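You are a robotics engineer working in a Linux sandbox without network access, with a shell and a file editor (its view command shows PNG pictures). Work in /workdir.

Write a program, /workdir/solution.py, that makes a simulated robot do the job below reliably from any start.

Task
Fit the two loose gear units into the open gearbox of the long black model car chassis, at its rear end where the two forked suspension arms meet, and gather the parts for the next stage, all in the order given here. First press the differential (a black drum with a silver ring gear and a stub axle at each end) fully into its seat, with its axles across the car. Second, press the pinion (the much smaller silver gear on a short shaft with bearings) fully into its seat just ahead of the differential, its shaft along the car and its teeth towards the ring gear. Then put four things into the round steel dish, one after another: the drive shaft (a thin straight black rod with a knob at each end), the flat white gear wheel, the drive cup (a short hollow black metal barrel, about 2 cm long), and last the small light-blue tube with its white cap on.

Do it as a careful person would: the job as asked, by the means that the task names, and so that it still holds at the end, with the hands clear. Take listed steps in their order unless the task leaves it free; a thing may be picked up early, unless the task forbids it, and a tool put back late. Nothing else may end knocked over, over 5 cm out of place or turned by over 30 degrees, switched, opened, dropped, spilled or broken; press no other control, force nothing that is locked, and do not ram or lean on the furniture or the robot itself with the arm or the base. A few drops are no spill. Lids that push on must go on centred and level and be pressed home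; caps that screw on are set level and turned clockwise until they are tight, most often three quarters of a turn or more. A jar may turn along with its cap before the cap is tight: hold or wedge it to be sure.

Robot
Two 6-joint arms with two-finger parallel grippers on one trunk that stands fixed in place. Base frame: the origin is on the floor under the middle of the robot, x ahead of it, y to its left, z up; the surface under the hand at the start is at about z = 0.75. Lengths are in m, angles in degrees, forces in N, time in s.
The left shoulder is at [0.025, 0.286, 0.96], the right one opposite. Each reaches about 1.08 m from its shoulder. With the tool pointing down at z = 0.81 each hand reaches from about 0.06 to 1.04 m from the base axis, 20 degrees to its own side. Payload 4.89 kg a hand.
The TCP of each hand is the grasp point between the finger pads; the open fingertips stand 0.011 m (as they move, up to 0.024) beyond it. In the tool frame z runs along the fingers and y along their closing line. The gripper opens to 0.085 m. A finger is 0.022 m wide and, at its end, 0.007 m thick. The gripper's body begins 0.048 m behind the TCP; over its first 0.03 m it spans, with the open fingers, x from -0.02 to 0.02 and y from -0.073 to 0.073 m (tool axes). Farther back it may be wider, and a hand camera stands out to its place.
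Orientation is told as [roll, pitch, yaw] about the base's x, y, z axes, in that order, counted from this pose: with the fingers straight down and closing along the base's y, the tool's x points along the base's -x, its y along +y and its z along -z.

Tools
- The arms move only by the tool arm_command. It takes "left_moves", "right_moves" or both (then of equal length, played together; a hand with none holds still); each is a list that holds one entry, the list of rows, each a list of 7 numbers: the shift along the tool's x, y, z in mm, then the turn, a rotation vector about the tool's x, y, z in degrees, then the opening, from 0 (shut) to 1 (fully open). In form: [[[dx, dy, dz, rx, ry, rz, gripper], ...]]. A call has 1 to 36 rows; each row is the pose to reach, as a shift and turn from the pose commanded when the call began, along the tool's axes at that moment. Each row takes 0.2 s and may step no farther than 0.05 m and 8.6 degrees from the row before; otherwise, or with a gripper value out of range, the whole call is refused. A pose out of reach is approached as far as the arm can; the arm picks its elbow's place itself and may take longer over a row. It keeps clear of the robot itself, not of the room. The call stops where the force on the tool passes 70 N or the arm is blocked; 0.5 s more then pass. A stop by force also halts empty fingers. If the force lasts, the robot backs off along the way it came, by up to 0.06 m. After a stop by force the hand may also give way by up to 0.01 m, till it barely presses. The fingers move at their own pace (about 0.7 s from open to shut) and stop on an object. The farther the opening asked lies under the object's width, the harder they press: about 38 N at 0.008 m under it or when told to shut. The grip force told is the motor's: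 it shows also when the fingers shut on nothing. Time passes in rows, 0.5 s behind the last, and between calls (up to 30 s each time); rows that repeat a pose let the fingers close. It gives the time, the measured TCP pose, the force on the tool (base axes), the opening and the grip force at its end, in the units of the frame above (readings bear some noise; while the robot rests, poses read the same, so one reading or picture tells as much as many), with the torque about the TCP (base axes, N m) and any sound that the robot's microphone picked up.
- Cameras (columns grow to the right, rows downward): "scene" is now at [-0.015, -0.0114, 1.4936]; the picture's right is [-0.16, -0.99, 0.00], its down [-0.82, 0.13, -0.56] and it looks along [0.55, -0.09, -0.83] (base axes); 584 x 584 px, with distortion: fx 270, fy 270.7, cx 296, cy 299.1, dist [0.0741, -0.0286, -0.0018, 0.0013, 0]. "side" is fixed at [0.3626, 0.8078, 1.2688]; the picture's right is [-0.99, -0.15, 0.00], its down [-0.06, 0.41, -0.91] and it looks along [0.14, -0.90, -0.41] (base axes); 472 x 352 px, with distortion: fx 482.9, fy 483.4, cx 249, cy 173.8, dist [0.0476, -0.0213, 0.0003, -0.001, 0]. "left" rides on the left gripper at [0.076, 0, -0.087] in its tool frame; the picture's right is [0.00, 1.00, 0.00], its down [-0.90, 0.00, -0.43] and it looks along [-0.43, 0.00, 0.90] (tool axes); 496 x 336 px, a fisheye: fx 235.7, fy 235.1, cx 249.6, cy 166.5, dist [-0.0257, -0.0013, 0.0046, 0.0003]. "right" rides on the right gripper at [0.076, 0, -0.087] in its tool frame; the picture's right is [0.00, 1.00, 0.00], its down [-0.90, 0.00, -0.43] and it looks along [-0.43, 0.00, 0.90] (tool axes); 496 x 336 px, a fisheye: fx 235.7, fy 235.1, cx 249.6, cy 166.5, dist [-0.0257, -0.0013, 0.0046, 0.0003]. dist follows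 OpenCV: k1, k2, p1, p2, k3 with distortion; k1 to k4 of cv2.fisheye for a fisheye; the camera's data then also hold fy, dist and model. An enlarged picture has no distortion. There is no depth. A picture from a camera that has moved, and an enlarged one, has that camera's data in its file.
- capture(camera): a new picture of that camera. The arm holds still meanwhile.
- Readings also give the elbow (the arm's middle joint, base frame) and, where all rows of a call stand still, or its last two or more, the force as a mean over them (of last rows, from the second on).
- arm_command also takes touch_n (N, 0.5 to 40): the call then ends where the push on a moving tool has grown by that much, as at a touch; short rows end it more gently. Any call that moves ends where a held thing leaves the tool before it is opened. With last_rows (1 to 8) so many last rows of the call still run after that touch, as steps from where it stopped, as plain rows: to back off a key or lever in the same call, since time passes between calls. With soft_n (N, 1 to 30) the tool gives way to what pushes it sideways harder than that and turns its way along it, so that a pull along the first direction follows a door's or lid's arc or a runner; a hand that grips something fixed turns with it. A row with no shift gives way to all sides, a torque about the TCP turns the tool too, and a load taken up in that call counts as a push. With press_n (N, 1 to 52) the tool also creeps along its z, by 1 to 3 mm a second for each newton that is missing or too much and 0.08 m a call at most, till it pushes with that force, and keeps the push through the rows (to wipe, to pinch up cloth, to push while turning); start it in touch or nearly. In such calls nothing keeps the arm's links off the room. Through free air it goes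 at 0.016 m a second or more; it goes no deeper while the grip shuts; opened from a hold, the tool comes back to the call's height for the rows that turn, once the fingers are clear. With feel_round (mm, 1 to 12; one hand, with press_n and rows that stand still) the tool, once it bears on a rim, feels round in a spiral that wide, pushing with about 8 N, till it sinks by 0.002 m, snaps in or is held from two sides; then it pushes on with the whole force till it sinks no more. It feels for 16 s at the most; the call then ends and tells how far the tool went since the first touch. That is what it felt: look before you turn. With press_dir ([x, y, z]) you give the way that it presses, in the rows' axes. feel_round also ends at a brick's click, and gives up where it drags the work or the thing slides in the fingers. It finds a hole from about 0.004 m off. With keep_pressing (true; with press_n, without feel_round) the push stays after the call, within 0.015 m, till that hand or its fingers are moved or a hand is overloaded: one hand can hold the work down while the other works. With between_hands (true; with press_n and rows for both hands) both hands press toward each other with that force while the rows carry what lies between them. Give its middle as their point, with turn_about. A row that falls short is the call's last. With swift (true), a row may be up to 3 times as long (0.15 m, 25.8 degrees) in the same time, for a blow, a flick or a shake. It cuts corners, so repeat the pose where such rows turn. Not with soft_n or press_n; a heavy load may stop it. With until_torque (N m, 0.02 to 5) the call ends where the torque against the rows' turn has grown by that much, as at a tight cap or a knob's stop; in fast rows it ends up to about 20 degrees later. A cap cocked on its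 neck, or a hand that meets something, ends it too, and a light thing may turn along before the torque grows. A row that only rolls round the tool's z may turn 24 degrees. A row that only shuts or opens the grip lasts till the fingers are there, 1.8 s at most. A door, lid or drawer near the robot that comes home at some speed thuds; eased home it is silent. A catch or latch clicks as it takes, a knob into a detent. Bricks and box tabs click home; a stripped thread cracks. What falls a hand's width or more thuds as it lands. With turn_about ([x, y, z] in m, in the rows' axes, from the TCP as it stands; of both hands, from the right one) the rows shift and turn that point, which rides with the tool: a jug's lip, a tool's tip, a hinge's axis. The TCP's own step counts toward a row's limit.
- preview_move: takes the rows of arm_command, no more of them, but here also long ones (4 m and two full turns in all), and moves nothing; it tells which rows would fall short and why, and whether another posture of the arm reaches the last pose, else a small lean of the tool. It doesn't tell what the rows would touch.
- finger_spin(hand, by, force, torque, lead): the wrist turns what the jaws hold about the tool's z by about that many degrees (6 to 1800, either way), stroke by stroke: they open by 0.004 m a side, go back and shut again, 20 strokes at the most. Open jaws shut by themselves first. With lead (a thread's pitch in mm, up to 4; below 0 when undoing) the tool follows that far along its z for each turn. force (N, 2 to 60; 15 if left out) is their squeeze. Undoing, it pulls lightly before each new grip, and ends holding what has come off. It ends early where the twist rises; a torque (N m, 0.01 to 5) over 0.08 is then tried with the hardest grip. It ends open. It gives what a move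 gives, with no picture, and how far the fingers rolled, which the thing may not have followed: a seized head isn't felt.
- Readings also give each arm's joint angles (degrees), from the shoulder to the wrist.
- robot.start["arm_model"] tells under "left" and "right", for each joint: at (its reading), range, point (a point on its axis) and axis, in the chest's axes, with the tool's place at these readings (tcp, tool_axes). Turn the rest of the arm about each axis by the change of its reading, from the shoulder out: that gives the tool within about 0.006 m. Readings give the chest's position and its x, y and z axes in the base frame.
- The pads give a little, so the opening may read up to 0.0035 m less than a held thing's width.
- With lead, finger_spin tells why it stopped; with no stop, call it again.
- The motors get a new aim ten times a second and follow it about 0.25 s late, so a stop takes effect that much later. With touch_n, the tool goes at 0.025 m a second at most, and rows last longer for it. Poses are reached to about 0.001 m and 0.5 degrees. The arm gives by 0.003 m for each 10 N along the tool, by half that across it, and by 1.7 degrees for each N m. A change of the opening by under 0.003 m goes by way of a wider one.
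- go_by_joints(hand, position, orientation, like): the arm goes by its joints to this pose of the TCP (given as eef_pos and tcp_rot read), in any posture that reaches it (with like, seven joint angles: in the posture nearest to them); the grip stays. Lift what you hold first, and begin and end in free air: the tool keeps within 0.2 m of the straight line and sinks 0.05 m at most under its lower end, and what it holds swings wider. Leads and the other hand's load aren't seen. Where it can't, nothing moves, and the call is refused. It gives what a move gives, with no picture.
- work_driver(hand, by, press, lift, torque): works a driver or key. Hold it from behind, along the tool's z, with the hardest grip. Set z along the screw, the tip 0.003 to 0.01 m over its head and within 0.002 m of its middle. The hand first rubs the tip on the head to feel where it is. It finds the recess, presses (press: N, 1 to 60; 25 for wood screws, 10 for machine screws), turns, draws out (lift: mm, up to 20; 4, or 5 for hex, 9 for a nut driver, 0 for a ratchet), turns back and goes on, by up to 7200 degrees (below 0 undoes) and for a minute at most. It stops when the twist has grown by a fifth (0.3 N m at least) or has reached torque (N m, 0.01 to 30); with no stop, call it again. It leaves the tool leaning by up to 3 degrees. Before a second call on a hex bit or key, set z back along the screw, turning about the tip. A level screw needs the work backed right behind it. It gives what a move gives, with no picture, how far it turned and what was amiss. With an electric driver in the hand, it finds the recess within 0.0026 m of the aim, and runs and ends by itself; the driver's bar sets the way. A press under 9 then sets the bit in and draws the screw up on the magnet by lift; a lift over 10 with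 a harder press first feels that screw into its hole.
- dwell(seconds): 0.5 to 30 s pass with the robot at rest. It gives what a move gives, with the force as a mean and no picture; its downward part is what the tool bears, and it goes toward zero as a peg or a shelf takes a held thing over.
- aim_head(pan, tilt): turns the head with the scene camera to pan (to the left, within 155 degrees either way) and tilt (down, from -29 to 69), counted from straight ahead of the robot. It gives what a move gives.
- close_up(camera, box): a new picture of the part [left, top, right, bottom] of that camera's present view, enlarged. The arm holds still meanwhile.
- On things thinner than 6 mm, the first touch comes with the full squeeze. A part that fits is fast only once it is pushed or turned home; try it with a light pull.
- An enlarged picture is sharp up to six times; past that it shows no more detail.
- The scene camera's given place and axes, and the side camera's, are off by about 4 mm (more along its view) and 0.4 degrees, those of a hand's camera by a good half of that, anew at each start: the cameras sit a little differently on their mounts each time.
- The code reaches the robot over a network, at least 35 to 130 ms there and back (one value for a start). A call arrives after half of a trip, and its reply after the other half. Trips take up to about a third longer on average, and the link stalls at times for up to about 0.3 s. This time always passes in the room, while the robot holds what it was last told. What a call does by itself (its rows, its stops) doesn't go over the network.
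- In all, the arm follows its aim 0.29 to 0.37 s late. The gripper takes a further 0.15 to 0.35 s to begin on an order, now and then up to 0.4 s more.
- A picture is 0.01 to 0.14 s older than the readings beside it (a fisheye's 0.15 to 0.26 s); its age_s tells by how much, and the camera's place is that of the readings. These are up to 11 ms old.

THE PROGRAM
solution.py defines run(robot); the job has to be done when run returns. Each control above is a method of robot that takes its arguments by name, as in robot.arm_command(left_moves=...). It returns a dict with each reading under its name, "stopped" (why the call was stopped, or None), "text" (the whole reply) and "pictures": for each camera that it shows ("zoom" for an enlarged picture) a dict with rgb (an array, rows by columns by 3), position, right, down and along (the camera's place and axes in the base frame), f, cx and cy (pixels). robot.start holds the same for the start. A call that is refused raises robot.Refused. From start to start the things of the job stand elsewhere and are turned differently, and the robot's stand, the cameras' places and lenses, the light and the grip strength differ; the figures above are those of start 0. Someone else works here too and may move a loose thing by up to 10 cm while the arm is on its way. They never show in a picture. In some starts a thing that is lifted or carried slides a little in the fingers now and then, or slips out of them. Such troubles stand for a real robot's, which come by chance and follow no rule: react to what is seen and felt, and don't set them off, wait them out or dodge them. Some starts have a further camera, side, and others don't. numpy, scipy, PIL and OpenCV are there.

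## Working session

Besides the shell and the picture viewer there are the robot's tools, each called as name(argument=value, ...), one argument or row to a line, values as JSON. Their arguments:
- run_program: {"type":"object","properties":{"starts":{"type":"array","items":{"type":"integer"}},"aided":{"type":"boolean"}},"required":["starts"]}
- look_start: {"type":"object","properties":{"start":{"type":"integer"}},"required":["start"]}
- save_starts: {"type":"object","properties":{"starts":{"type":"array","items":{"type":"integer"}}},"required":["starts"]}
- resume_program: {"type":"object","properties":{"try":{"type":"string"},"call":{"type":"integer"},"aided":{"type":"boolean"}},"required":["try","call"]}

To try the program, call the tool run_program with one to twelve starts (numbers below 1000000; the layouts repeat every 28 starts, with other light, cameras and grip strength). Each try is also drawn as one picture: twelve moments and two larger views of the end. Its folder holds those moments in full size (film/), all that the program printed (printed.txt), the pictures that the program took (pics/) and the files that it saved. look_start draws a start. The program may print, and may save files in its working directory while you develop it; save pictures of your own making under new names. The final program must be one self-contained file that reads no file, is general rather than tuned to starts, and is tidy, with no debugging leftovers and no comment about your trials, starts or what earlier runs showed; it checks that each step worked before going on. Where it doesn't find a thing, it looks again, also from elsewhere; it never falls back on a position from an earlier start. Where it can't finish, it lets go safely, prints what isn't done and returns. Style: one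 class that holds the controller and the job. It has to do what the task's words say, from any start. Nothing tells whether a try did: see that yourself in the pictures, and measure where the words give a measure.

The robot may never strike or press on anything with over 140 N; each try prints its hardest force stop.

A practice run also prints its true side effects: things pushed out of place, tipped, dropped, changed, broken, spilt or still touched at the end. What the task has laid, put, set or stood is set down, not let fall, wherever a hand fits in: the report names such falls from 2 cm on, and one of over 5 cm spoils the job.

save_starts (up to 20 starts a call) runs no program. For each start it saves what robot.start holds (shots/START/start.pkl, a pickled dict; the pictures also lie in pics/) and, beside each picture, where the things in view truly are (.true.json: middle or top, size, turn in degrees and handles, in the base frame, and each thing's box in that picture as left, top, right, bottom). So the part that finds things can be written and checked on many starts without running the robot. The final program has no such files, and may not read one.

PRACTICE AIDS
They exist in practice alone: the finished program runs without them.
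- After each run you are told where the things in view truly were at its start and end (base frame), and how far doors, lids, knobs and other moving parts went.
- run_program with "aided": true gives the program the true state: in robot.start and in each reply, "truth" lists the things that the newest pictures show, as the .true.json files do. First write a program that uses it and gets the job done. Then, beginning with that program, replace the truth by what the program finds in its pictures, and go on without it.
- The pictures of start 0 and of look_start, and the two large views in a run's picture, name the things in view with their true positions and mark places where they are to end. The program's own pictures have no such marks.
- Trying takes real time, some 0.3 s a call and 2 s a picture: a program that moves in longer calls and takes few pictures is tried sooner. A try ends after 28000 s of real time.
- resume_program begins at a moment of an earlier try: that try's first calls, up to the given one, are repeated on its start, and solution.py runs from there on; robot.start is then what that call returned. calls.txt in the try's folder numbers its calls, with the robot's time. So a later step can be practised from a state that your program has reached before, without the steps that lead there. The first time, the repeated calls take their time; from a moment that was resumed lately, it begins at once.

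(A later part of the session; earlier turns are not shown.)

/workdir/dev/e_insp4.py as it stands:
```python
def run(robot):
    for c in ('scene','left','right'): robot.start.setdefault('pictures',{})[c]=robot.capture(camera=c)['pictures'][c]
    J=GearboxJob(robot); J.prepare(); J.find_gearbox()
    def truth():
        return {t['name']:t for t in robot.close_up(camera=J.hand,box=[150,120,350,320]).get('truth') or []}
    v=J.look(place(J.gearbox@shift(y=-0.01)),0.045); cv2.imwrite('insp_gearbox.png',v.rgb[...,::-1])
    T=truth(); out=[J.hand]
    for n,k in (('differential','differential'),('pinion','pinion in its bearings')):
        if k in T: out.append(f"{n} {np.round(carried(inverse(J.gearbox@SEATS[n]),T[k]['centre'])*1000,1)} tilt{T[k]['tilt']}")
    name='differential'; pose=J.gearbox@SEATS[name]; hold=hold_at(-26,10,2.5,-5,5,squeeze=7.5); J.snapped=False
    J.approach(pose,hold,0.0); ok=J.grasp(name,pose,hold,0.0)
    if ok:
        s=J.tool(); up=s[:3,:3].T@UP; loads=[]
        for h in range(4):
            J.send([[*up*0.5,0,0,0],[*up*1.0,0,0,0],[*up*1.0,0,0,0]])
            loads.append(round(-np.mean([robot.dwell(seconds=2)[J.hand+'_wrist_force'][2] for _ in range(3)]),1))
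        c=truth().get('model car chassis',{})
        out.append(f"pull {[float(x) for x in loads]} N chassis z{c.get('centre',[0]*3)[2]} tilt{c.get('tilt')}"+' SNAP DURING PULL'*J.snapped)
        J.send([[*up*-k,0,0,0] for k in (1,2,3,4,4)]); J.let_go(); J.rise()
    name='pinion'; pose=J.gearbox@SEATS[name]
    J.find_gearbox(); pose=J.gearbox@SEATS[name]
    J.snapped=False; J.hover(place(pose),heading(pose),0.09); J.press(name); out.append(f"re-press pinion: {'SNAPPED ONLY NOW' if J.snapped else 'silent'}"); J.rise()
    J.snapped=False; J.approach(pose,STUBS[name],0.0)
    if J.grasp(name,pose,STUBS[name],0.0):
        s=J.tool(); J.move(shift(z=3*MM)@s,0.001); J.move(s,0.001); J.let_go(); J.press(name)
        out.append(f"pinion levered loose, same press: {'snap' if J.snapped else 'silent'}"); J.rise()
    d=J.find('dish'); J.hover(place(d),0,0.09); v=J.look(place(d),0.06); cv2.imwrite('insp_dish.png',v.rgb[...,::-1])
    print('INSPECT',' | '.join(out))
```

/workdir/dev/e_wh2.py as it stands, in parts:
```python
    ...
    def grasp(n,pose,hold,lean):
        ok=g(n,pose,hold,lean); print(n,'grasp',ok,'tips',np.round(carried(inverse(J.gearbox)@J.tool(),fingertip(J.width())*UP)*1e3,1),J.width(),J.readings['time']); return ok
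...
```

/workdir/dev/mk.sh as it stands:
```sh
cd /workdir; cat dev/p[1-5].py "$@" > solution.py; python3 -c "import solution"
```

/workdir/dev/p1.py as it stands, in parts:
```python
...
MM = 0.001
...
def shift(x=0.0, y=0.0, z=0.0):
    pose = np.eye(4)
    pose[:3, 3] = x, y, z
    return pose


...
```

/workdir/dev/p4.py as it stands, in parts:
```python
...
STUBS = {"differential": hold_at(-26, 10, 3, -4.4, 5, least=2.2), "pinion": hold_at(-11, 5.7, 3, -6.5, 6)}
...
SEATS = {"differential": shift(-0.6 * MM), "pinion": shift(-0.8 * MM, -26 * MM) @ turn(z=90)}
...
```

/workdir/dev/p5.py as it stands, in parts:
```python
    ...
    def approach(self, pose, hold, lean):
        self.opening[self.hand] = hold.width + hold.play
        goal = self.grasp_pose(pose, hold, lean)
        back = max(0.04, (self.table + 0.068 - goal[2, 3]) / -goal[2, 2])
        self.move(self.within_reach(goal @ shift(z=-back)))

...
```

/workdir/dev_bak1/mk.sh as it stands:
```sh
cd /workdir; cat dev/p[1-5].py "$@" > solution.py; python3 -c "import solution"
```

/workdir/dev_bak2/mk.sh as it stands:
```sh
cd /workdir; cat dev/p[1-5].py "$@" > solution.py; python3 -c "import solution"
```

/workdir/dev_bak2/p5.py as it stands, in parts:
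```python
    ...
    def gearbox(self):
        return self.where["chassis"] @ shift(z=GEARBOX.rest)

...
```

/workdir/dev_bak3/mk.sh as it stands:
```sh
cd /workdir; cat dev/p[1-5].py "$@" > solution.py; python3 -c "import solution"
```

run_program(
  starts=[840,841,842,843,848,852,853,854,862,864,866,867],
)

```text
start 840: the program ran to its end; ended at 431 s after 218 calls; force stops 0; side effects: none; picture: runs/107_start840/film.png
truly, at the start (base frame, m): model car chassis middle [0.893, -0.221, 0.766], turned -179.0 degrees; drive shaft middle [0.475, -0.185, 0.753], turned -40.0 degrees; steel parts dish middle [0.486, -0.037, 0.76], turned 52.0 degrees; spur gear middle [0.379, -0.231, 0.752], turned 68.0 degrees; drive cup middle [0.804, 0.082, 0.756], turned 47.0 degrees; thread lock tube middle [0.729, 0.188, 0.756], turned 39.0 degrees; model rear wing middle [0.74, -0.45, 0.781], turned -6.0 degrees; white cap middle [0.71, 0.211, 0.758], turned 39.0 degrees; small screwdriver middle [0.635, 0.264, 0.758], turned 7.0 degrees; 3 mm silver hex key middle [0.612, 0.309, 0.751], turned -10.0 degrees; art brush middle [0.665, 0.38, 0.755], turned 2.0 degrees; hub carrier middle [0.568, -0.514, 0.766], turned -70.0 degrees; nine volt battery middle [0.719, -0.579, 0.778], turned -90.0 degrees; wheel nut middle [0.565, -0.56, 0.78], turned -120.0 degrees; cocktail stick middle [0.773, 0.192, 0.751], turned -18.0 degrees; tester switch middle [0.64, -0.59, 0.78], slid to 0.0 (shut 0.0, open 0.01)
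truly, at the end (base frame, m): model car chassis middle [0.893, -0.221, 0.766], turned -179.0 degrees; drive shaft middle [0.486, -0.046, 0.758], turned 0.0 degrees; steel parts dish middle [0.486, -0.037, 0.76], turned 52.0 degrees; spur gear middle [0.484, -0.013, 0.756], turned 148.0 degrees; drive cup middle [0.485, -0.065, 0.76], turned 0.0 degrees; thread lock tube middle [0.483, -0.035, 0.76], turned -94.0 degrees; instruction sheet middle [0.385, 0.65, 0.75], its own corners [[0.273, 0.713, 0.75], [0.288, 0.565, 0.75], [0.497, 0.587, 0.75], [0.482, 0.734, 0.75]], 100% lying open; hub carrier middle [0.567, -0.562, 0.766], turned -120.0 degrees; hub carrier middle [0.568, -0.514, 0.766], turned -70.0 degrees; parts scale tare button middle [0.579, 0.495, 0.769], slid to -0.0 (shut 0.0, open 0.002); model shock absorber middle [0.566, -0.615, 0.757], turned -90.0 degrees; model shock absorber middle [0.566, -0.65, 0.757], turned -90.0 degrees; tester knob middle [0.67, -0.595, 0.782], turned to 45.0 degrees (shut 0.0, open 135.0); parts scale middle [0.665, 0.55, 0.759], turned -90.0 degrees; servo tester middle [0.681, -0.595, 0.763], turned -90.0 degrees; nine volt battery middle [0.719, -0.579, 0.778], turned -90.0 degrees
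truly, parts that move: tester switch slides from 0 (shut) to 10 (open) mm: 0 at the start, 0 to 0 on the way, 0 at the end; parts scale tare button slides from 0 (shut) to 2 (open) mm: -0 at the start, -0 to -0 on the way, -0 at the end; tester knob turns from 0 (shut) to 135 (open) degrees: 45 at the start, 45 to 45 on the way, 45 at the end; shock absorber rod slides from 0 (shut) to 11 (open) mm: -0 at the start, -0 to -0 on the way, -0 at the end; right suspension arm turns from 0 (shut) to 22 (open) degrees: -0 at the start, -0 to -0 on the way, -0 at the end; left suspension arm turns from 0 (shut) to 22 (open) degrees: -0 at the start, -0 to -0 on the way, -0 at the end; crown gear turns from 0 (shut) to 360 (open) degrees: -0 at the start, -1.2 to -0 on the way, -1.1 at the end; pinion shaft turns from 0 (shut) to 360 (open) degrees: -0 at the start, -0.1 to -0 on the way, -0.1 at the end

start 841: the program ran to its end; ended at 435 s after 224 calls; force stops 0; side effects: none; picture: runs/107_start841/film.png
truly, at the start (base frame, m): model car chassis middle [0.893, -0.221, 0.766], turned -179.0 degrees; drive shaft middle [0.472, -0.268, 0.753], turned -33.0 degrees; steel parts dish middle [0.376, -0.036, 0.76], turned 151.0 degrees; spur gear middle [0.331, -0.192, 0.752], turned 63.0 degrees; drive cup middle [0.804, 0.082, 0.756], turned 47.0 degrees; thread lock tube middle [0.729, 0.188, 0.756], turned 39.0 degrees; small screwdriver middle [0.635, 0.264, 0.758], turned 7.0 degrees; white cap middle [0.71, 0.211, 0.758], turned 39.0 degrees; 3 mm silver hex key middle [0.612, 0.309, 0.751], turned -10.0 degrees; cocktail stick middle [0.773, 0.192, 0.751], turned -18.0 degrees; art brush middle [0.665, 0.38, 0.755], turned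 2.0 degrees; pinion shaft middle [0.6, 0.001, 0.756], turned to -0.0 degrees (shut 0.0, open 360.0); pinion in its bearings middle [0.6, 0.0, 0.756], turned -180.0 degrees; 2 mm black hex key middle [0.7, 0.025, 0.751], turned -102.0 degrees; art brush middle [0.65, 0.408, 0.755], turned -1.0 degrees; crown gear middle [0.617, -0.1, 0.765], turned to -0.0 degrees (shut 0.0, open 360.0)
truly, at the end (base frame, m): model car chassis middle [0.893, -0.221, 0.766], turned -179.0 degrees; drive shaft middle [0.374, -0.046, 0.758], turned 0.0 degrees; steel parts dish middle [0.376, -0.036, 0.76], turned 151.0 degrees; spur gear middle [0.375, -0.013, 0.756], turned 134.0 degrees; drive cup middle [0.376, -0.061, 0.76], turned -1.0 degrees; thread lock tube middle [0.375, -0.035, 0.76], turned -93.0 degrees; instruction sheet middle [0.385, 0.65, 0.75], its own corners [[0.273, 0.713, 0.75], [0.288, 0.565, 0.75], [0.497, 0.587, 0.75], [0.482, 0.735, 0.75]], 100% lying open; hub carrier middle [0.567, -0.561, 0.766], turned -120.0 degrees; hub carrier middle [0.568, -0.514, 0.766], turned -70.0 degrees; parts scale tare button middle [0.579, 0.495, 0.769], slid to -0.0 (shut 0.0, open 0.002); model shock absorber middle [0.567, -0.615, 0.757], turned -90.0 degrees; model shock absorber middle [0.567, -0.65, 0.757], turned -90.0 degrees; tester knob middle [0.67, -0.595, 0.782], turned to 45.0 degrees (shut 0.0, open 135.0); parts scale middle [0.665, 0.55, 0.759], turned -90.0 degrees; servo tester middle [0.681, -0.595, 0.763], turned -90.0 degrees; nine volt battery middle [0.719, -0.579, 0.778], turned -90.0 degrees
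truly, parts that move: pinion shaft turns from 0 (shut) to 360 (open) degrees: -0 at the start, -0 to 0.1 on the way, 0.1 at the end; crown gear turns from 0 (shut) to 360 (open) degrees: -0 at the start, -0.4 to 0.5 on the way, -0.4 at the end; parts scale tare button slides from 0 (shut) to 2 (open) mm: -0 at the start, -0 to -0 on the way, -0 at the end; shock absorber rod slides from 0 (shut) to 11 (open) mm: -0 at the start, -0 to -0 on the way, -0 at the end; tester knob turns from 0 (shut) to 135 (open) degrees: 45 at the start, 45 to 45 on the way, 45 at the end; tester switch slides from 0 (shut) to 10 (open) mm: 0 at the start, 0 to 0 on the way, 0 at the end; right suspension arm turns from 0 (shut) to 22 (open) degrees: -0 at the start, -0 to -0 on the way, -0 at the end; left suspension arm turns from 0 (shut) to 22 (open) degrees: -0 at the start, -0 to -0 on the way, -0 at the end

start 842: the program ran to its end; ended at 557 s after 306 calls; force stops 0; side effects: none; picture: runs/107_start842/film.png
truly, at the start (base frame, m): model car chassis middle [0.843, -0.171, 0.766], turned -179.0 degrees; drive shaft middle [0.42, -0.168, 0.753], turned -69.0 degrees; steel parts dish middle [0.405, 0.006, 0.76], turned -167.0 degrees; spur gear middle [0.37, -0.245, 0.752], turned -170.0 degrees; drive cup middle [0.754, 0.132, 0.756], turned 47.0 degrees; thread lock tube middle [0.679, 0.238, 0.756], turned 39.0 degrees; white cap middle [0.66, 0.261, 0.758], turned 39.0 degrees; cocktail stick middle [0.723, 0.242, 0.751], turned -18.0 degrees; cocktail stick middle [0.785, 0.275, 0.751], turned -59.0 degrees; 2 mm black hex key middle [0.65, 0.075, 0.751], turned -102.0 degrees; cocktail stick middle [0.8, 0.28, 0.751], turned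 -50.0 degrees; small screwdriver middle [0.585, 0.314, 0.758], turned 7.0 degrees; right suspension arm middle [0.792, 0.019, 0.779], turned to -0.0 degrees (shut 0.0, open 22.0); 3 mm silver hex key middle [0.562, 0.359, 0.751], turned -10.0 degrees; pinion shaft middle [0.55, 0.051, 0.756], turned to -0.0 degrees (shut 0.0, open 360.0); pinion in its bearings middle [0.55, 0.05, 0.756], turned -180.0 degrees
truly, at the end (base frame, m): model car chassis middle [0.844, -0.17, 0.766], turned 180.0 degrees; drive shaft middle [0.405, -0.004, 0.758], turned 0.0 degrees; steel parts dish middle [0.405, 0.006, 0.76], turned -167.0 degrees; spur gear middle [0.404, 0.03, 0.756], turned -91.0 degrees; drive cup middle [0.404, -0.019, 0.76], turned 0.0 degrees; thread lock tube middle [0.405, 0.008, 0.76], turned -93.0 degrees; parts scale tare button middle [0.529, 0.545, 0.769], slid to -0.0 (shut 0.0, open 0.002); model shock absorber middle [0.517, -0.565, 0.757], turned -90.0 degrees; model shock absorber middle [0.517, -0.6, 0.757], turned -90.0 degrees; hub carrier middle [0.517, -0.511, 0.766], turned -120.0 degrees; shock absorber rod middle [0.542, -0.565, 0.757], slid to -0.0 (shut 0.0, open 0.011); shock absorber rod middle [0.542, -0.6, 0.757], slid to -0.0 (shut 0.0, open 0.011); hub carrier middle [0.518, -0.464, 0.766], turned -70.0 degrees; tester knob middle [0.62, -0.545, 0.782], turned to 45.0 degrees (shut 0.0, open 135.0); instruction sheet middle [0.335, 0.7, 0.75], its own corners [[0.223, 0.763, 0.75], [0.238, 0.615, 0.75], [0.447, 0.637, 0.75], [0.432, 0.785, 0.75]], 100% lying open; parts scale middle [0.615, 0.6, 0.759], turned -90.0 degrees
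truly, parts that move: right suspension arm turns from 0 (shut) to 22 (open) degrees: -0 at the start, -0 to 0.2 on the way, -0 at the end; pinion shaft turns from 0 (shut) to 360 (open) degrees: -0 at the start, -5.3 to -0 on the way, -4.4 at the end; parts scale tare button slides from 0 (shut) to 2 (open) mm: -0 at the start, -0 to -0 on the way, -0 at the end; crown gear turns from 0 (shut) to 360 (open) degrees: -0 at the start, -0.4 to 2.1 on the way, 2.1 at the end; shock absorber rod slides from 0 (shut) to 11 (open) mm: -0 at the start, -0 to -0 on the way, -0 at the end; tester knob turns from 0 (shut) to 135 (open) degrees: 45 at the start, 45 to 45 on the way, 45 at the end; tester switch slides from 0 (shut) to 10 (open) mm: 0 at the start, 0 to 0 on the way, 0 at the end; left suspension arm turns from 0 (shut) to 22 (open) degrees: -0 at the start, -0 to -0 on the way, -0 at the end
Trying again: stopped in row 16 (left hand): the held thing left the tool; the commanded pose is now the measured one
Trying again: the pinion needs a better hold

start 843: the program ran to its end; ended at 442 s after 215 calls; force stops 0; side effects: none; picture: runs/107_start843/film.png
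truly, at the start (base frame, m): model car chassis middle [0.893, -0.221, 0.766], turned -179.0 degrees; drive shaft middle [0.518, -0.308, 0.753], turned 30.0 degrees; steel parts dish middle [0.437, -0.084, 0.76], turned 90.0 degrees; spur gear middle [0.344, -0.269, 0.752], turned -37.0 degrees; drive cup middle [0.804, 0.082, 0.756], turned 47.0 degrees; thread lock tube middle [0.729, 0.188, 0.756], turned 39.0 degrees; white cap middle [0.71, 0.211, 0.758], turned 39.0 degrees; cocktail stick middle [0.773, 0.192, 0.751], turned -18.0 degrees; small screwdriver middle [0.635, 0.264, 0.758], turned 7.0 degrees; model rear wing middle [0.74, -0.45, 0.781], turned -6.0 degrees; 2 mm black hex key middle [0.7, 0.025, 0.751], turned -102.0 degrees; wheel nut middle [0.565, -0.56, 0.78], turned -120.0 degrees; 3 mm silver hex key middle [0.612, 0.309, 0.751], turned -10.0 degrees; hub carrier middle [0.568, -0.514, 0.766], turned -70.0 degrees; tester switch middle [0.64, -0.59, 0.78], slid to 0.0 (shut 0.0, open 0.01); hub carrier middle [0.567, -0.561, 0.766], turned -120.0 degrees
truly, at the end (base frame, m): model car chassis middle [0.893, -0.221, 0.766], turned -179.0 degrees; drive shaft middle [0.436, -0.091, 0.757], turned 0.0 degrees; steel parts dish middle [0.437, -0.084, 0.76], turned 90.0 degrees; spur gear middle [0.437, -0.06, 0.756], turned 42.0 degrees; drive cup middle [0.436, -0.107, 0.761], turned 11.0 degrees; thread lock tube middle [0.435, -0.08, 0.76], turned -94.0 degrees; wheel nut middle [0.565, -0.56, 0.78], turned -120.0 degrees; instruction sheet middle [0.385, 0.65, 0.75], its own corners [[0.273, 0.713, 0.75], [0.288, 0.565, 0.75], [0.497, 0.587, 0.75], [0.482, 0.735, 0.75]], 100% lying open; hub carrier middle [0.567, -0.561, 0.766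], turned -120.0 degrees; parts scale tare button middle [0.579, 0.495, 0.769], slid to -0.0 (shut 0.0, open 0.002); hub carrier middle [0.568, -0.514, 0.766], turned -70.0 degrees; model shock absorber middle [0.567, -0.615, 0.757], turned -90.0 degrees; model shock absorber middle [0.567, -0.65, 0.757], turned -90.0 degrees; shock absorber rod middle [0.592, -0.615, 0.757], slid to -0.0 (shut 0.0, open 0.011); shock absorber rod middle [0.592, -0.65, 0.757], slid to -0.0 (shut 0.0, open 0.011); tester switch middle [0.64, -0.59, 0.78], slid to 0.0 (shut 0.0, open 0.01)
truly, parts that move: tester switch slides from 0 (shut) to 10 (open) mm: 0 at the start, 0 to 0 on the way, 0 at the end; parts scale tare button slides from 0 (shut) to 2 (open) mm: -0 at the start, -0 to -0 on the way, -0 at the end; tester knob turns from 0 (shut) to 135 (open) degrees: 45 at the start, 45 to 45 on the way, 45 at the end; shock absorber rod slides from 0 (shut) to 11 (open) mm: -0 at the start, -0 to -0 on the way, -0 at the end; left suspension arm turns from 0 (shut) to 22 (open) degrees: -0 at the start, -0 to -0 on the way, -0 at the end; right suspension arm turns from 0 (shut) to 22 (open) degrees: -0 at the start, -0 to -0 on the way, -0 at the end; crown gear turns from 0 (shut) to 360 (open) degrees: -0 at the start, -0 to 0.2 on the way, 0.1 at the end; pinion shaft turns from 0 (shut) to 360 (open) degrees: -0 at the start, -0 to -0 on the way, -0 at the end

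start 848: the program ran to its end; ended at 402 s after 210 calls; force stops 0; side effects: none; picture: runs/107_start848/film.png
truly, at the start (base frame, m): model car chassis middle [0.843, -0.271, 0.766], turned -179.0 degrees; drive shaft middle [0.419, -0.193, 0.753], turned 128.0 degrees; steel parts dish middle [0.451, -0.01, 0.76], turned -23.0 degrees; spur gear middle [0.261, -0.242, 0.752], turned -12.0 degrees; drive cup middle [0.754, 0.032, 0.756], turned 47.0 degrees; thread lock tube middle [0.679, 0.138, 0.756], turned 39.0 degrees; white cap middle [0.66, 0.161, 0.758], turned 39.0 degrees; small screwdriver middle [0.585, 0.214, 0.758], turned 7.0 degrees; 3 mm silver hex key middle [0.562, 0.259, 0.751], turned -10.0 degrees; art brush middle [0.615, 0.33, 0.755], turned 2.0 degrees; grease pot lid middle [0.75, 0.37, 0.779], turned -80.0 degrees; art brush middle [0.6, 0.358, 0.755], turned -1.0 degrees; gearbox cover middle [0.688, -0.282, 0.761], turned 176.0 degrees; grease pot middle [0.75, 0.37, 0.765], turned -80.0 degrees; model rear wing middle [0.69, -0.5, 0.781], turned -6.0 degrees; blue cap middle [0.93, 0.32, 0.848], turned -75.0 degrees
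truly, at the end (base frame, m): model car chassis middle [0.843, -0.271, 0.766], turned -179.0 degrees; drive shaft middle [0.451, -0.019, 0.757], turned 180.0 degrees; steel parts dish middle [0.451, -0.01, 0.76], turned -23.0 degrees; spur gear middle [0.45, 0.016, 0.757], turned 62.0 degrees; drive cup middle [0.45, -0.034, 0.76], turned 0.0 degrees; thread lock tube middle [0.449, -0.008, 0.76], turned -92.0 degrees; hub carrier middle [0.518, -0.564, 0.766], turned -70.0 degrees; instruction sheet middle [0.335, 0.6, 0.75], its own corners [[0.223, 0.663, 0.75], [0.238, 0.515, 0.75], [0.447, 0.537, 0.75], [0.432, 0.684, 0.75]], 100% lying open; hub carrier middle [0.517, -0.612, 0.766], turned -120.0 degrees; parts scale tare button middle [0.529, 0.445, 0.769], slid to -0.0 (shut 0.0, open 0.002); model shock absorber middle [0.516, -0.665, 0.757], turned -90.0 degrees; tester switch middle [0.59, -0.64, 0.78], slid to 0.0 (shut 0.0, open 0.01); shock absorber rod middle [0.542, -0.665, 0.757], slid to -0.0 (shut 0.0, open 0.011); model shock absorber middle [0.516, -0.7, 0.757], turned -90.0 degrees; shock absorber rod middle [0.542, -0.7, 0.757], slid to -0.0 (shut 0.0, open 0.011); tester knob middle [0.62, -0.645, 0.782], turned to 45.0 degrees (shut 0.0, open 135.0)
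truly, parts that move: parts scale tare button slides from 0 (shut) to 2 (open) mm: -0 at the start, -0 to -0 on the way, -0 at the end; crown gear turns from 0 (shut) to 360 (open) degrees: -0 at the start, -0 to 10.5 on the way, 10.5 at the end; shock absorber rod slides from 0 (shut) to 11 (open) mm: -0 at the start, -0 to -0 on the way, -0 at the end; tester switch slides from 0 (shut) to 10 (open) mm: 0 at the start, 0 to 0 on the way, 0 at the end; tester knob turns from 0 (shut) to 135 (open) degrees: 45 at the start, 45 to 45 on the way, 45 at the end; left suspension arm turns from 0 (shut) to 22 (open) degrees: -0 at the start, -0 to -0 on the way, -0 at the end; right suspension arm turns from 0 (shut) to 22 (open) degrees: -0 at the start, -0 to -0 on the way, -0 at the end; pinion shaft turns from 0 (shut) to 360 (open) degrees: -0 at the start, -0 to -0 on the way, 0 at the end

start 852: the program ran to its end; ended at 415 s after 213 calls; force stops 0; side effects: none; picture: runs/107_start852/film.png
truly, at the start (base frame, m): model car chassis middle [0.893, -0.221, 0.766], turned -179.0 degrees; drive shaft middle [0.468, -0.26, 0.753], turned 68.0 degrees; steel parts dish middle [0.429, 0.04, 0.76], turned -88.0 degrees; spur gear middle [0.38, -0.209, 0.752], turned -83.0 degrees; drive cup middle [0.804, 0.082, 0.756], turned 47.0 degrees; thread lock tube middle [0.729, 0.188, 0.756], turned 39.0 degrees; small screwdriver middle [0.635, 0.264, 0.758], turned 7.0 degrees; steel washer middle [0.425, 0.066, 0.755], turned -48.0 degrees; pinion shaft middle [0.6, 0.001, 0.756], turned to -0.0 degrees (shut 0.0, open 360.0); crown gear middle [0.617, -0.1, 0.765], turned to -0.0 degrees (shut 0.0, open 360.0); white cap middle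 [0.71, 0.211, 0.758], turned 39.0 degrees; 3 mm silver hex key middle [0.612, 0.309, 0.751], turned -10.0 degrees; 2 mm black hex key middle [0.7, 0.025, 0.751], turned -102.0 degrees; gearbox cover middle [0.738, -0.232, 0.761], turned 176.0 degrees; cocktail stick middle [0.773, 0.192, 0.751], turned -18.0 degrees; hub carrier middle [0.568, -0.514, 0.766], turned -70.0 degrees
truly, at the end (base frame, m): model car chassis middle [0.893, -0.221, 0.766], turned -179.0 degrees; drive shaft middle [0.429, 0.03, 0.757], turned 0.0 degrees; steel parts dish middle [0.429, 0.039, 0.76], turned -87.0 degrees; spur gear middle [0.428, 0.063, 0.758], turned -9.0 degrees; drive cup middle [0.428, 0.015, 0.76], turned 0.0 degrees; thread lock tube middle [0.428, 0.042, 0.76], turned -96.0 degrees; instruction sheet middle [0.385, 0.65, 0.75], its own corners [[0.273, 0.713, 0.75], [0.288, 0.565, 0.75], [0.497, 0.587, 0.75], [0.482, 0.734, 0.75]], 100% lying open; hub carrier middle [0.567, -0.562, 0.766], turned -120.0 degrees; hub carrier middle [0.568, -0.514, 0.766], turned -70.0 degrees; parts scale tare button middle [0.579, 0.495, 0.769], slid to -0.0 (shut 0.0, open 0.002); model shock absorber middle [0.566, -0.615, 0.757], turned -90.0 degrees; model shock absorber middle [0.566, -0.65, 0.757], turned -90.0 degrees; shock absorber rod middle [0.592, -0.615, 0.757], slid to -0.0 (shut 0.0, open 0.011); shock absorber rod middle [0.592, -0.65, 0.757], slid to -0.0 (shut 0.0, open 0.011); tester switch middle [0.64, -0.59, 0.78], slid to 0.0 (shut 0.0, open 0.01); tester knob middle [0.67, -0.595, 0.782], turned to 45.0 degrees (shut 0.0, open 135.0)
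truly, parts that move: pinion shaft turns from 0 (shut) to 360 (open) degrees: -0 at the start, -0.5 to -0 on the way, -0.5 at the end; crown gear turns from 0 (shut) to 360 (open) degrees: -0 at the start, -4.4 to -0 on the way, -1.1 at the end; parts scale tare button slides from 0 (shut) to 2 (open) mm: -0 at the start, -0 to -0 on the way, -0 at the end; shock absorber rod slides from 0 (shut) to 11 (open) mm: -0 at the start, -0 to -0 on the way, -0 at the end; tester switch slides from 0 (shut) to 10 (open) mm: 0 at the start, 0 to 0 on the way, 0 at the end; tester knob turns from 0 (shut) to 135 (open) degrees: 45 at the start, 45 to 45 on the way, 45 at the end; left suspension arm turns from 0 (shut) to 22 (open) degrees: -0 at the start, -0 to -0 on the way, -0 at the end; right suspension arm turns from 0 (shut) to 22 (open) degrees: -0 at the start, -0 to -0 on the way, -0 at the end

start 853: the program ran to its end; ended at 422 s after 207 calls; force stops 0; side effects: none; picture: runs/107_start853/film.png
truly, at the start (base frame, m): model car chassis middle [0.843, -0.171, 0.766], turned -179.0 degrees; drive shaft middle [0.452, -0.233, 0.753], turned -59.0 degrees; steel parts dish middle [0.411, 0.002, 0.76], turned 46.0 degrees; spur gear middle [0.283, -0.225, 0.752], turned -130.0 degrees; drive cup middle [0.754, 0.132, 0.756], turned 47.0 degrees; thread lock tube middle [0.679, 0.238, 0.756], turned 39.0 degrees; small screwdriver middle [0.585, 0.314, 0.758], turned 7.0 degrees; white cap middle [0.66, 0.261, 0.758], turned 39.0 degrees; 3 mm silver hex key middle [0.562, 0.359, 0.751], turned -10.0 degrees; art brush middle [0.615, 0.43, 0.755], turned 2.0 degrees; art brush middle [0.6, 0.458, 0.755], turned -1.0 degrees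; crown gear middle [0.567, -0.05, 0.765], turned to -0.0 degrees (shut 0.0, open 360.0); differential middle [0.564, -0.05, 0.764], turned 180.0 degrees; 2 mm black hex key middle [0.65, 0.075, 0.751], turned -102.0 degrees; gearbox cover middle [0.688, -0.182, 0.761], turned 176.0 degrees; pinion shaft middle [0.55, 0.051, 0.756], turned to -0.0 degrees (shut 0.0, open 360.0)
truly, at the end (base frame, m): model car chassis middle [0.843, -0.171, 0.766], turned -179.0 degrees; drive shaft middle [0.411, -0.009, 0.757], turned 1.0 degrees; steel parts dish middle [0.411, 0.002, 0.76], turned 46.0 degrees; spur gear middle [0.412, 0.025, 0.756], turned -53.0 degrees; drive cup middle [0.41, -0.023, 0.76], turned 0.0 degrees; thread lock tube middle [0.409, 0.004, 0.76], turned -92.0 degrees; parts scale tare button middle [0.529, 0.545, 0.769], slid to -0.0 (shut 0.0, open 0.002); model shock absorber middle [0.517, -0.565, 0.757], turned -90.0 degrees; model shock absorber middle [0.517, -0.6, 0.757], turned -90.0 degrees; hub carrier middle [0.517, -0.511, 0.766], turned -120.0 degrees; shock absorber rod middle [0.542, -0.6, 0.757], slid to -0.0 (shut 0.0, open 0.011); hub carrier middle [0.518, -0.464, 0.766], turned -70.0 degrees; tester knob middle [0.62, -0.545, 0.782], turned to 45.0 degrees (shut 0.0, open 135.0); instruction sheet middle [0.335, 0.7, 0.75], its own corners [[0.223, 0.763, 0.75], [0.238, 0.615, 0.75], [0.447, 0.637, 0.75], [0.432, 0.785, 0.75]], 100% lying open; parts scale middle [0.615, 0.6, 0.759], turned -90.0 degrees; servo tester middle [0.631, -0.545, 0.763], turned -90.0 degrees
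truly, parts that move: crown gear turns from 0 (shut) to 360 (open) degrees: -0 at the start, -0.7 to -0 on the way, -0.7 at the end; pinion shaft turns from 0 (shut) to 360 (open) degrees: -0 at the start, -0 to -0 on the way, -0 at the end; parts scale tare button slides from 0 (shut) to 2 (open) mm: -0 at the start, -0 to -0 on the way, -0 at the end; shock absorber rod slides from 0 (shut) to 11 (open) mm: -0 at the start, -0 to -0 on the way, -0 at the end; tester knob turns from 0 (shut) to 135 (open) degrees: 45 at the start, 45 to 45 on the way, 45 at the end; tester switch slides from 0 (shut) to 10 (open) mm: 0 at the start, 0 to 0 on the way, 0 at the end; right suspension arm turns from 0 (shut) to 22 (open) degrees: -0 at the start, -0 to -0 on the way, -0 at the end; left suspension arm turns from 0 (shut) to 22 (open) degrees: -0 at the start, -0 to -0 on the way, -0 at the end

start 854: the program ran to its end; ended at 479 s after 258 calls; force stops 0; side effects: none; picture: runs/107_start854/film.png
truly, at the start (base frame, m): model car chassis middle [0.893, -0.221, 0.766], turned -179.0 degrees; drive shaft middle [0.423, -0.25, 0.753], turned 35.0 degrees; steel parts dish middle [0.396, -0.037, 0.76], turned -2.0 degrees; spur gear middle [0.346, -0.26, 0.752], turned 179.0 degrees; drive cup middle [0.804, 0.082, 0.756], turned 47.0 degrees; thread lock tube middle [0.729, 0.188, 0.756], turned 39.0 degrees; small screwdriver middle [0.635, 0.264, 0.758], turned 7.0 degrees; white cap middle [0.71, 0.211, 0.758], turned 39.0 degrees; 3 mm silver hex key middle [0.612, 0.309, 0.751], turned -10.0 degrees; art brush middle [0.665, 0.38, 0.755], turned 2.0 degrees; model rear wing middle [0.74, -0.45, 0.781], turned -6.0 degrees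; art brush middle [0.65, 0.408, 0.755], turned -1.0 degrees; 2 mm black hex key middle [0.7, 0.025, 0.751], turned -102.0 degrees; hub carrier middle [0.568, -0.514, 0.766], turned -70.0 degrees; gearbox cover middle [0.738, -0.232, 0.761], turned 176.0 degrees; pinion shaft middle [0.6, 0.001, 0.756], turned to -0.0 degrees (shut 0.0, open 360.0)
truly, at the end (base frame, m): model car chassis middle [0.893, -0.221, 0.766], turned -179.0 degrees; drive shaft middle [0.395, -0.048, 0.757], turned 1.0 degrees; steel parts dish middle [0.396, -0.037, 0.76], turned -2.0 degrees; spur gear middle [0.394, -0.013, 0.756], turned -91.0 degrees; drive cup middle [0.392, -0.061, 0.76], turned -93.0 degrees; thread lock tube middle [0.396, -0.035, 0.76], turned -92.0 degrees; instruction sheet middle [0.385, 0.65, 0.75], its own corners [[0.273, 0.713, 0.75], [0.288, 0.565, 0.75], [0.497, 0.587, 0.75], [0.482, 0.734, 0.75]], 100% lying open; parts scale tare button middle [0.579, 0.495, 0.769], slid to -0.0 (shut 0.0, open 0.002); hub carrier middle [0.567, -0.562, 0.766], turned -120.0 degrees; hub carrier middle [0.568, -0.514, 0.766], turned -70.0 degrees; model shock absorber middle [0.566, -0.615, 0.757], turned -90.0 degrees; model shock absorber middle [0.566, -0.65, 0.757], turned -90.0 degrees; shock absorber rod middle [0.592, -0.615, 0.757], slid to -0.0 (shut 0.0, open 0.011); shock absorber rod middle [0.592, -0.65, 0.757], slid to -0.0 (shut 0.0, open 0.011); tester switch middle [0.64, -0.59, 0.78], slid to 0.0 (shut 0.0, open 0.01); tester knob middle [0.67, -0.595, 0.782], turned to 45.0 degrees (shut 0.0, open 135.0)
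truly, parts that move: pinion shaft turns from 0 (shut) to 360 (open) degrees: -0 at the start, -0 to 0.2 on the way, 0.2 at the end; parts scale tare button slides from 0 (shut) to 2 (open) mm: -0 at the start, -0 to -0 on the way, -0 at the end; crown gear turns from 0 (shut) to 360 (open) degrees: -0 at the start, -21 to -0 on the way, -20.6 at the end; shock absorber rod slides from 0 (shut) to 11 (open) mm: -0 at the start, -0 to -0 on the way, -0 at the end; tester switch slides from 0 (shut) to 10 (open) mm: 0 at the start, 0 to 0 on the way, 0 at the end; tester knob turns from 0 (shut) to 135 (open) degrees: 45 at the start, 45 to 45 on the way, 45 at the end; right suspension arm turns from 0 (shut) to 22 (open) degrees: -0 at the start, -0 to -0 on the way, -0 at the end; left suspension arm turns from 0 (shut) to 22 (open) degrees: -0 at the start, -0 to -0 on the way, -0 at the end
Trying again: stopped in row 7 (right hand): the held thing left the tool; the commanded pose is now the measured one

start 862: the program ran to its end; ended at 474 s after 237 calls; force stops 0; side effects: none; picture: runs/107_start862/film.png
truly, at the start (base frame, m): model car chassis middle [0.943, -0.171, 0.766], turned -179.0 degrees; drive shaft middle [0.47, -0.136, 0.753], turned -34.0 degrees; steel parts dish middle [0.525, -0.004, 0.76], turned -160.0 degrees; spur gear middle [0.45, -0.262, 0.752], turned 117.0 degrees; drive cup middle [0.854, 0.132, 0.756], turned 47.0 degrees; thread lock tube middle [0.779, 0.238, 0.756], turned 39.0 degrees; small screwdriver middle [0.685, 0.314, 0.758], turned 7.0 degrees; white cap middle [0.76, 0.261, 0.758], turned 39.0 degrees; 3 mm silver hex key middle [0.662, 0.359, 0.751], turned -10.0 degrees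; steel washer middle [0.548, 0.008, 0.755], turned -120.0 degrees; steel washer middle [0.552, -0.013, 0.755], turned -160.0 degrees; crown gear middle [0.667, -0.05, 0.765], turned to -0.0 degrees (shut 0.0, open 360.0); art brush middle [0.715, 0.43, 0.755], turned 2.0 degrees; gearbox cover middle [0.788, -0.182, 0.761], turned 176.0 degrees; hub carrier middle [0.618, -0.464, 0.766], turned -70.0 degrees; art brush middle [0.7, 0.458, 0.755], turned -1.0 degrees
truly, at the end (base frame, m): model car chassis middle [0.943, -0.171, 0.766], turned -179.0 degrees; drive shaft middle [0.525, -0.013, 0.758], turned 0.0 degrees; steel parts dish middle [0.525, -0.004, 0.76], turned -160.0 degrees; spur gear middle [0.526, 0.019, 0.756], turned -152.0 degrees; drive cup middle [0.525, -0.028, 0.76], turned 0.0 degrees; thread lock tube middle [0.524, -0.003, 0.76], turned -94.0 degrees; instruction sheet middle [0.435, 0.7, 0.75], its own corners [[0.323, 0.763, 0.75], [0.338, 0.615, 0.75], [0.547, 0.637, 0.75], [0.532, 0.784, 0.75]], 100% lying open; wheel nut middle [0.615, -0.51, 0.78], turned -120.0 degrees; parts scale tare button middle [0.629, 0.545, 0.769], slid to -0.0 (shut 0.0, open 0.002); model shock absorber middle [0.616, -0.565, 0.757], turned -90.0 degrees; hub carrier middle [0.617, -0.512, 0.766], turned -120.0 degrees; model shock absorber middle [0.616, -0.6, 0.757], turned -90.0 degrees; hub carrier middle [0.618, -0.464, 0.766], turned -70.0 degrees; shock absorber rod middle [0.642, -0.565, 0.757], slid to -0.0 (shut 0.0, open 0.011); shock absorber rod middle [0.642, -0.6, 0.757], slid to -0.0 (shut 0.0, open 0.011); tester switch middle [0.69, -0.54, 0.78], slid to 0.0 (shut 0.0, open 0.01)
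truly, parts that move: crown gear turns from 0 (shut) to 360 (open) degrees: -0 at the start, -3.9 to -0 on the way, -3.9 at the end; parts scale tare button slides from 0 (shut) to 2 (open) mm: -0 at the start, -0 to -0 on the way, -0 at the end; shock absorber rod slides from 0 (shut) to 11 (open) mm: -0 at the start, -0 to -0 on the way, -0 at the end; tester switch slides from 0 (shut) to 10 (open) mm: 0 at the start, 0 to 0 on the way, 0 at the end; right suspension arm turns from 0 (shut) to 22 (open) degrees: -0 at the start, -0 to -0 on the way, -0 at the end; left suspension arm turns from 0 (shut) to 22 (open) degrees: -0 at the start, -0 to -0 on the way, -0 at the end; pinion shaft turns from 0 (shut) to 360 (open) degrees: -0 at the start, -0 to -0 on the way, -0 at the end; grub screw turns from 0 (shut) to 400 (open) degrees: -0 at the start, -0 to -0 on the way, 0 at the end

start 864: the program ran to its end; ended at 438 s after 216 calls; force stops 0; side effects: none; picture: runs/107_start864/film.png
truly, at the start (base frame, m): model car chassis middle [0.893, -0.271, 0.766], turned -179.0 degrees; drive shaft middle [0.474, -0.322, 0.753], turned 52.0 degrees; steel parts dish middle [0.452, -0.028, 0.76], turned -168.0 degrees; spur gear middle [0.382, -0.224, 0.752], turned 25.0 degrees; drive cup middle [0.804, 0.032, 0.756], turned 47.0 degrees; thread lock tube middle [0.729, 0.138, 0.756], turned 39.0 degrees; hub carrier middle [0.568, -0.564, 0.766], turned -70.0 degrees; wheel nut middle [0.565, -0.61, 0.78], turned -120.0 degrees; model rear wing middle [0.74, -0.5, 0.781], turned -6.0 degrees; hub carrier middle [0.567, -0.611, 0.766], turned -120.0 degrees; tester switch middle [0.64, -0.64, 0.78], slid to 0.0 (shut 0.0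, open 0.01); tester knob middle [0.67, -0.645, 0.782], turned to 45.0 degrees (shut 0.0, open 135.0); small screwdriver middle [0.635, 0.214, 0.758], turned 7.0 degrees; nine volt battery middle [0.719, -0.629, 0.778], turned -90.0 degrees; servo tester middle [0.681, -0.645, 0.763], turned -90.0 degrees; model shock absorber middle [0.567, -0.665, 0.757], turned -90.0 degrees
truly, at the end (base frame, m): model car chassis middle [0.893, -0.271, 0.766], turned -179.0 degrees; drive shaft middle [0.452, -0.037, 0.758], turned 0.0 degrees; steel parts dish middle [0.452, -0.028, 0.76], turned -168.0 degrees; spur gear middle [0.453, -0.004, 0.756], turned 103.0 degrees; drive cup middle [0.452, -0.055, 0.76], turned 0.0 degrees; thread lock tube middle [0.45, -0.025, 0.76], turned -92.0 degrees; instruction sheet middle [0.385, 0.6, 0.75], its own corners [[0.273, 0.663, 0.75], [0.288, 0.515, 0.75], [0.497, 0.537, 0.75], [0.482, 0.685, 0.75]], 100% lying open; wheel nut middle [0.565, -0.61, 0.78], turned -120.0 degrees; hub carrier middle [0.568, -0.564, 0.766], turned -70.0 degrees; hub carrier middle [0.567, -0.611, 0.766], turned -120.0 degrees; model shock absorber middle [0.567, -0.665, 0.757], turned -90.0 degrees; parts scale tare button middle [0.579, 0.445, 0.769], slid to -0.0 (shut 0.0, open 0.002); shock absorber rod middle [0.592, -0.665, 0.757], slid to -0.0 (shut 0.0, open 0.011); model shock absorber middle [0.567, -0.7, 0.757], turned -90.0 degrees; tester switch middle [0.64, -0.64, 0.78], slid to 0.0 (shut 0.0, open 0.01); shock absorber rod middle [0.592, -0.7, 0.757], slid to -0.0 (shut 0.0, open 0.011)
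truly, parts that move: tester switch slides from 0 (shut) to 10 (open) mm: 0 at the start, 0 to 0 on the way, 0 at the end; tester knob turns from 0 (shut) to 135 (open) degrees: 45 at the start, 45 to 45 on the way, 45 at the end; parts scale tare button slides from 0 (shut) to 2 (open) mm: -0 at the start, -0 to -0 on the way, -0 at the end; shock absorber rod slides from 0 (shut) to 11 (open) mm: -0 at the start, -0 to -0 on the way, -0 at the end; left suspension arm turns from 0 (shut) to 22 (open) degrees: -0 at the start, -0 to -0 on the way, -0 at the end; right suspension arm turns from 0 (shut) to 22 (open) degrees: -0 at the start, -0 to -0 on the way, -0 at the end; crown gear turns from 0 (shut) to 360 (open) degrees: -0 at the start, -2.8 to 0.5 on the way, -2.8 at the end; pinion shaft turns from 0 (shut) to 360 (open) degrees: -0 at the start, -0 to -0 on the way, -0 at the end

start 866: the program ran to its end; ended at 499 s after 270 calls; force stops 0; side effects: none; picture: runs/107_start866/film.png
truly, at the start (base frame, m): model car chassis middle [0.877, -0.192, 0.766], turned 176.0 degrees; drive shaft middle [0.45, -0.093, 0.753], turned 38.0 degrees; steel parts dish middle [0.392, 0.071, 0.76], turned 148.0 degrees; spur gear middle [0.334, -0.147, 0.752], turned -157.0 degrees; drive cup middle [0.754, 0.132, 0.756], turned 47.0 degrees; thread lock tube middle [0.679, 0.238, 0.756], turned 39.0 degrees; white cap middle [0.66, 0.261, 0.758], turned 39.0 degrees; cocktail stick middle [0.723, 0.242, 0.751], turned -18.0 degrees; cocktail stick middle [0.785, 0.275, 0.751], turned -59.0 degrees; cocktail stick middle [0.8, 0.28, 0.751], turned -50.0 degrees; small screwdriver middle [0.585, 0.314, 0.758], turned 7.0 degrees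; 2 mm black hex key middle [0.65, 0.075, 0.751], turned -102.0 degrees; 3 mm silver hex key middle [0.562, 0.359, 0.751], turned -10.0 degrees; crown gear middle [0.567, -0.05, 0.765], turned to -0.0 degrees (shut 0.0, open 360.0); differential middle [0.564, -0.05, 0.764], turned 180.0 degrees; art brush middle [0.615, 0.43, 0.755], turned 2.0 degrees
truly, at the end (base frame, m): model car chassis middle [0.877, -0.192, 0.766], turned 176.0 degrees; drive shaft middle [0.392, 0.061, 0.758], turned 0.0 degrees; steel parts dish middle [0.392, 0.071, 0.76], turned 148.0 degrees; spur gear middle [0.393, 0.094, 0.756], turned -131.0 degrees; drive cup middle [0.392, 0.044, 0.76], turned 0.0 degrees; thread lock tube middle [0.391, 0.073, 0.76], turned -92.0 degrees; parts scale tare button middle [0.529, 0.545, 0.769], slid to -0.0 (shut 0.0, open 0.002); model shock absorber middle [0.517, -0.565, 0.757], turned -90.0 degrees; model shock absorber middle [0.517, -0.6, 0.757], turned -90.0 degrees; hub carrier middle [0.517, -0.511, 0.766], turned -120.0 degrees; hub carrier middle [0.518, -0.464, 0.766], turned -70.0 degrees; tester knob middle [0.62, -0.545, 0.782], turned to 45.0 degrees (shut 0.0, open 135.0); instruction sheet middle [0.335, 0.7, 0.75], its own corners [[0.223, 0.763, 0.75], [0.238, 0.615, 0.75], [0.447, 0.637, 0.75], [0.432, 0.785, 0.75]], 100% lying open; parts scale middle [0.615, 0.6, 0.759], turned -90.0 degrees; servo tester middle [0.631, -0.545, 0.763], turned -90.0 degrees; art brush middle [0.6, 0.458, 0.755], turned -1.0 degrees
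truly, parts that move: crown gear turns from 0 (shut) to 360 (open) degrees: -0 at the start, -0 to 3.5 on the way, 3.5 at the end; parts scale tare button slides from 0 (shut) to 2 (open) mm: -0 at the start, -0 to -0 on the way, -0 at the end; shock absorber rod slides from 0 (shut) to 11 (open) mm: -0 at the start, -0 to -0 on the way, -0 at the end; tester knob turns from 0 (shut) to 135 (open) degrees: 45 at the start, 45 to 45 on the way, 45 at the end; tester switch slides from 0 (shut) to 10 (open) mm: 0 at the start, 0 to 0 on the way, 0 at the end; right suspension arm turns from 0 (shut) to 22 (open) degrees: -0 at the start, -0 to -0 on the way, -0 at the end; left suspension arm turns from 0 (shut) to 22 (open) degrees: -0 at the start, -0 to -0 on the way, -0 at the end; pinion shaft turns from 0 (shut) to 360 (open) degrees: -0 at the start, -0 to -0 on the way, -0 at the end
Trying again: stopped in row 5 (right hand): the held thing left the tool; the commanded pose is now the measured one

start 867: the program ran to its end; ended at 414 s after 208 calls; force stops 0; side effects: none; picture: runs/107_start867/film.png
truly, at the start (base frame, m): model car chassis middle [0.843, -0.221, 0.766], turned -179.0 degrees; drive shaft middle [0.468, -0.317, 0.753], turned 52.0 degrees; steel parts dish middle [0.443, -0.025, 0.76], turned -76.0 degrees; spur gear middle [0.302, -0.241, 0.752], turned -154.0 degrees; drive cup middle [0.754, 0.082, 0.756], turned 47.0 degrees; thread lock tube middle [0.679, 0.188, 0.756], turned 39.0 degrees; white cap middle [0.66, 0.211, 0.758], turned 39.0 degrees; small screwdriver middle [0.585, 0.264, 0.758], turned 7.0 degrees; 3 mm silver hex key middle [0.562, 0.309, 0.751], turned -10.0 degrees;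 2 mm black hex key middle [0.65, 0.025, 0.751], turned -102.0 degrees; art brush middle [0.615, 0.38, 0.755], turned 2.0 degrees; pinion shaft middle [0.55, 0.001, 0.756], turned to -0.0 degrees (shut 0.0, open 360.0); pinion in its bearings middle [0.55, 0.0, 0.756], turned 180.0 degrees; art brush middle [0.6, 0.408, 0.755], turned -1.0 degrees; grease pot lid middle [0.75, 0.42, 0.779], turned -80.0 degrees; model rear wing middle [0.69, -0.45, 0.781], turned -6.0 degrees
truly, at the end (base frame, m): model car chassis middle [0.843, -0.221, 0.766], turned -179.0 degrees; drive shaft middle [0.443, -0.035, 0.757], turned 0.0 degrees; steel parts dish middle [0.443, -0.025, 0.76], turned -76.0 degrees; spur gear middle [0.443, -0.001, 0.758], turned -75.0 degrees; drive cup middle [0.443, -0.054, 0.76], turned 0.0 degrees; thread lock tube middle [0.442, -0.024, 0.76], turned -94.0 degrees; wheel nut middle [0.515, -0.56, 0.78], turned -120.0 degrees; parts scale tare button middle [0.529, 0.495, 0.769], slid to -0.0 (shut 0.0, open 0.002); hub carrier middle [0.517, -0.562, 0.766], turned -120.0 degrees; hub carrier middle [0.518, -0.514, 0.766], turned -70.0 degrees; model shock absorber middle [0.516, -0.615, 0.757], turned -90.0 degrees; instruction sheet middle [0.335, 0.65, 0.75], its own corners [[0.223, 0.713, 0.75], [0.238, 0.565, 0.75], [0.447, 0.587, 0.75], [0.432, 0.734, 0.75]], 100% lying open; shock absorber rod middle [0.542, -0.615, 0.757], slid to -0.0 (shut 0.0, open 0.011); model shock absorber middle [0.516, -0.65, 0.757], turned -90.0 degrees; tester switch middle [0.59, -0.59, 0.78], slid to 0.0 (shut 0.0, open 0.01); shock absorber rod middle [0.542, -0.65, 0.757], slid to -0.0 (shut 0.0, open 0.011)
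truly, parts that move: pinion shaft turns from 0 (shut) to 360 (open) degrees: -0 at the start, -0 to -0 on the way, 0 at the end; parts scale tare button slides from 0 (shut) to 2 (open) mm: -0 at the start, -0 to -0 on the way, -0 at the end; crown gear turns from 0 (shut) to 360 (open) degrees: -0 at the start, -0 to 2.3 on the way, 2.3 at the end; shock absorber rod slides from 0 (shut) to 11 (open) mm: -0 at the start, -0 to -0 on the way, -0 at the end; tester switch slides from 0 (shut) to 10 (open) mm: 0 at the start, 0 to 0 on the way, 0 at the end; left suspension arm turns from 0 (shut) to 22 (open) degrees: -0 at the start, -0 to -0 on the way, -0 at the end; right suspension arm turns from 0 (shut) to 22 (open) degrees: -0 at the start, -0 to -0 on the way, -0 at the end; grub screw turns from 0 (shut) to 400 (open) degrees: -0 at the start, -0 to -0 on the way, 0 at the end
```

```bash
cd /workdir && python3 - <<'EOF'
s=open('dev/e_insp4.py').read()
old=s[s.index("    name='differential'; pose="):s.index("    if ok:")]
s=s.replace(old,"""    name='differential'; hold=STUBS[name]._replace(squeeze=7.3*MM); J.snapped=False
    for inward in (0,1,2):
        pose=J.gearbox@SEATS[name]@shift(inward*MM); J.approach(pose,hold,0.0); ok=J.grasp(name,pose,hold,0.0)
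        if ok: break
""")
open('dev/e_insp4.py','w').write(s)
EOF
sh dev/mk.sh dev/e_insp4.py && echo built
```

```text
built
```

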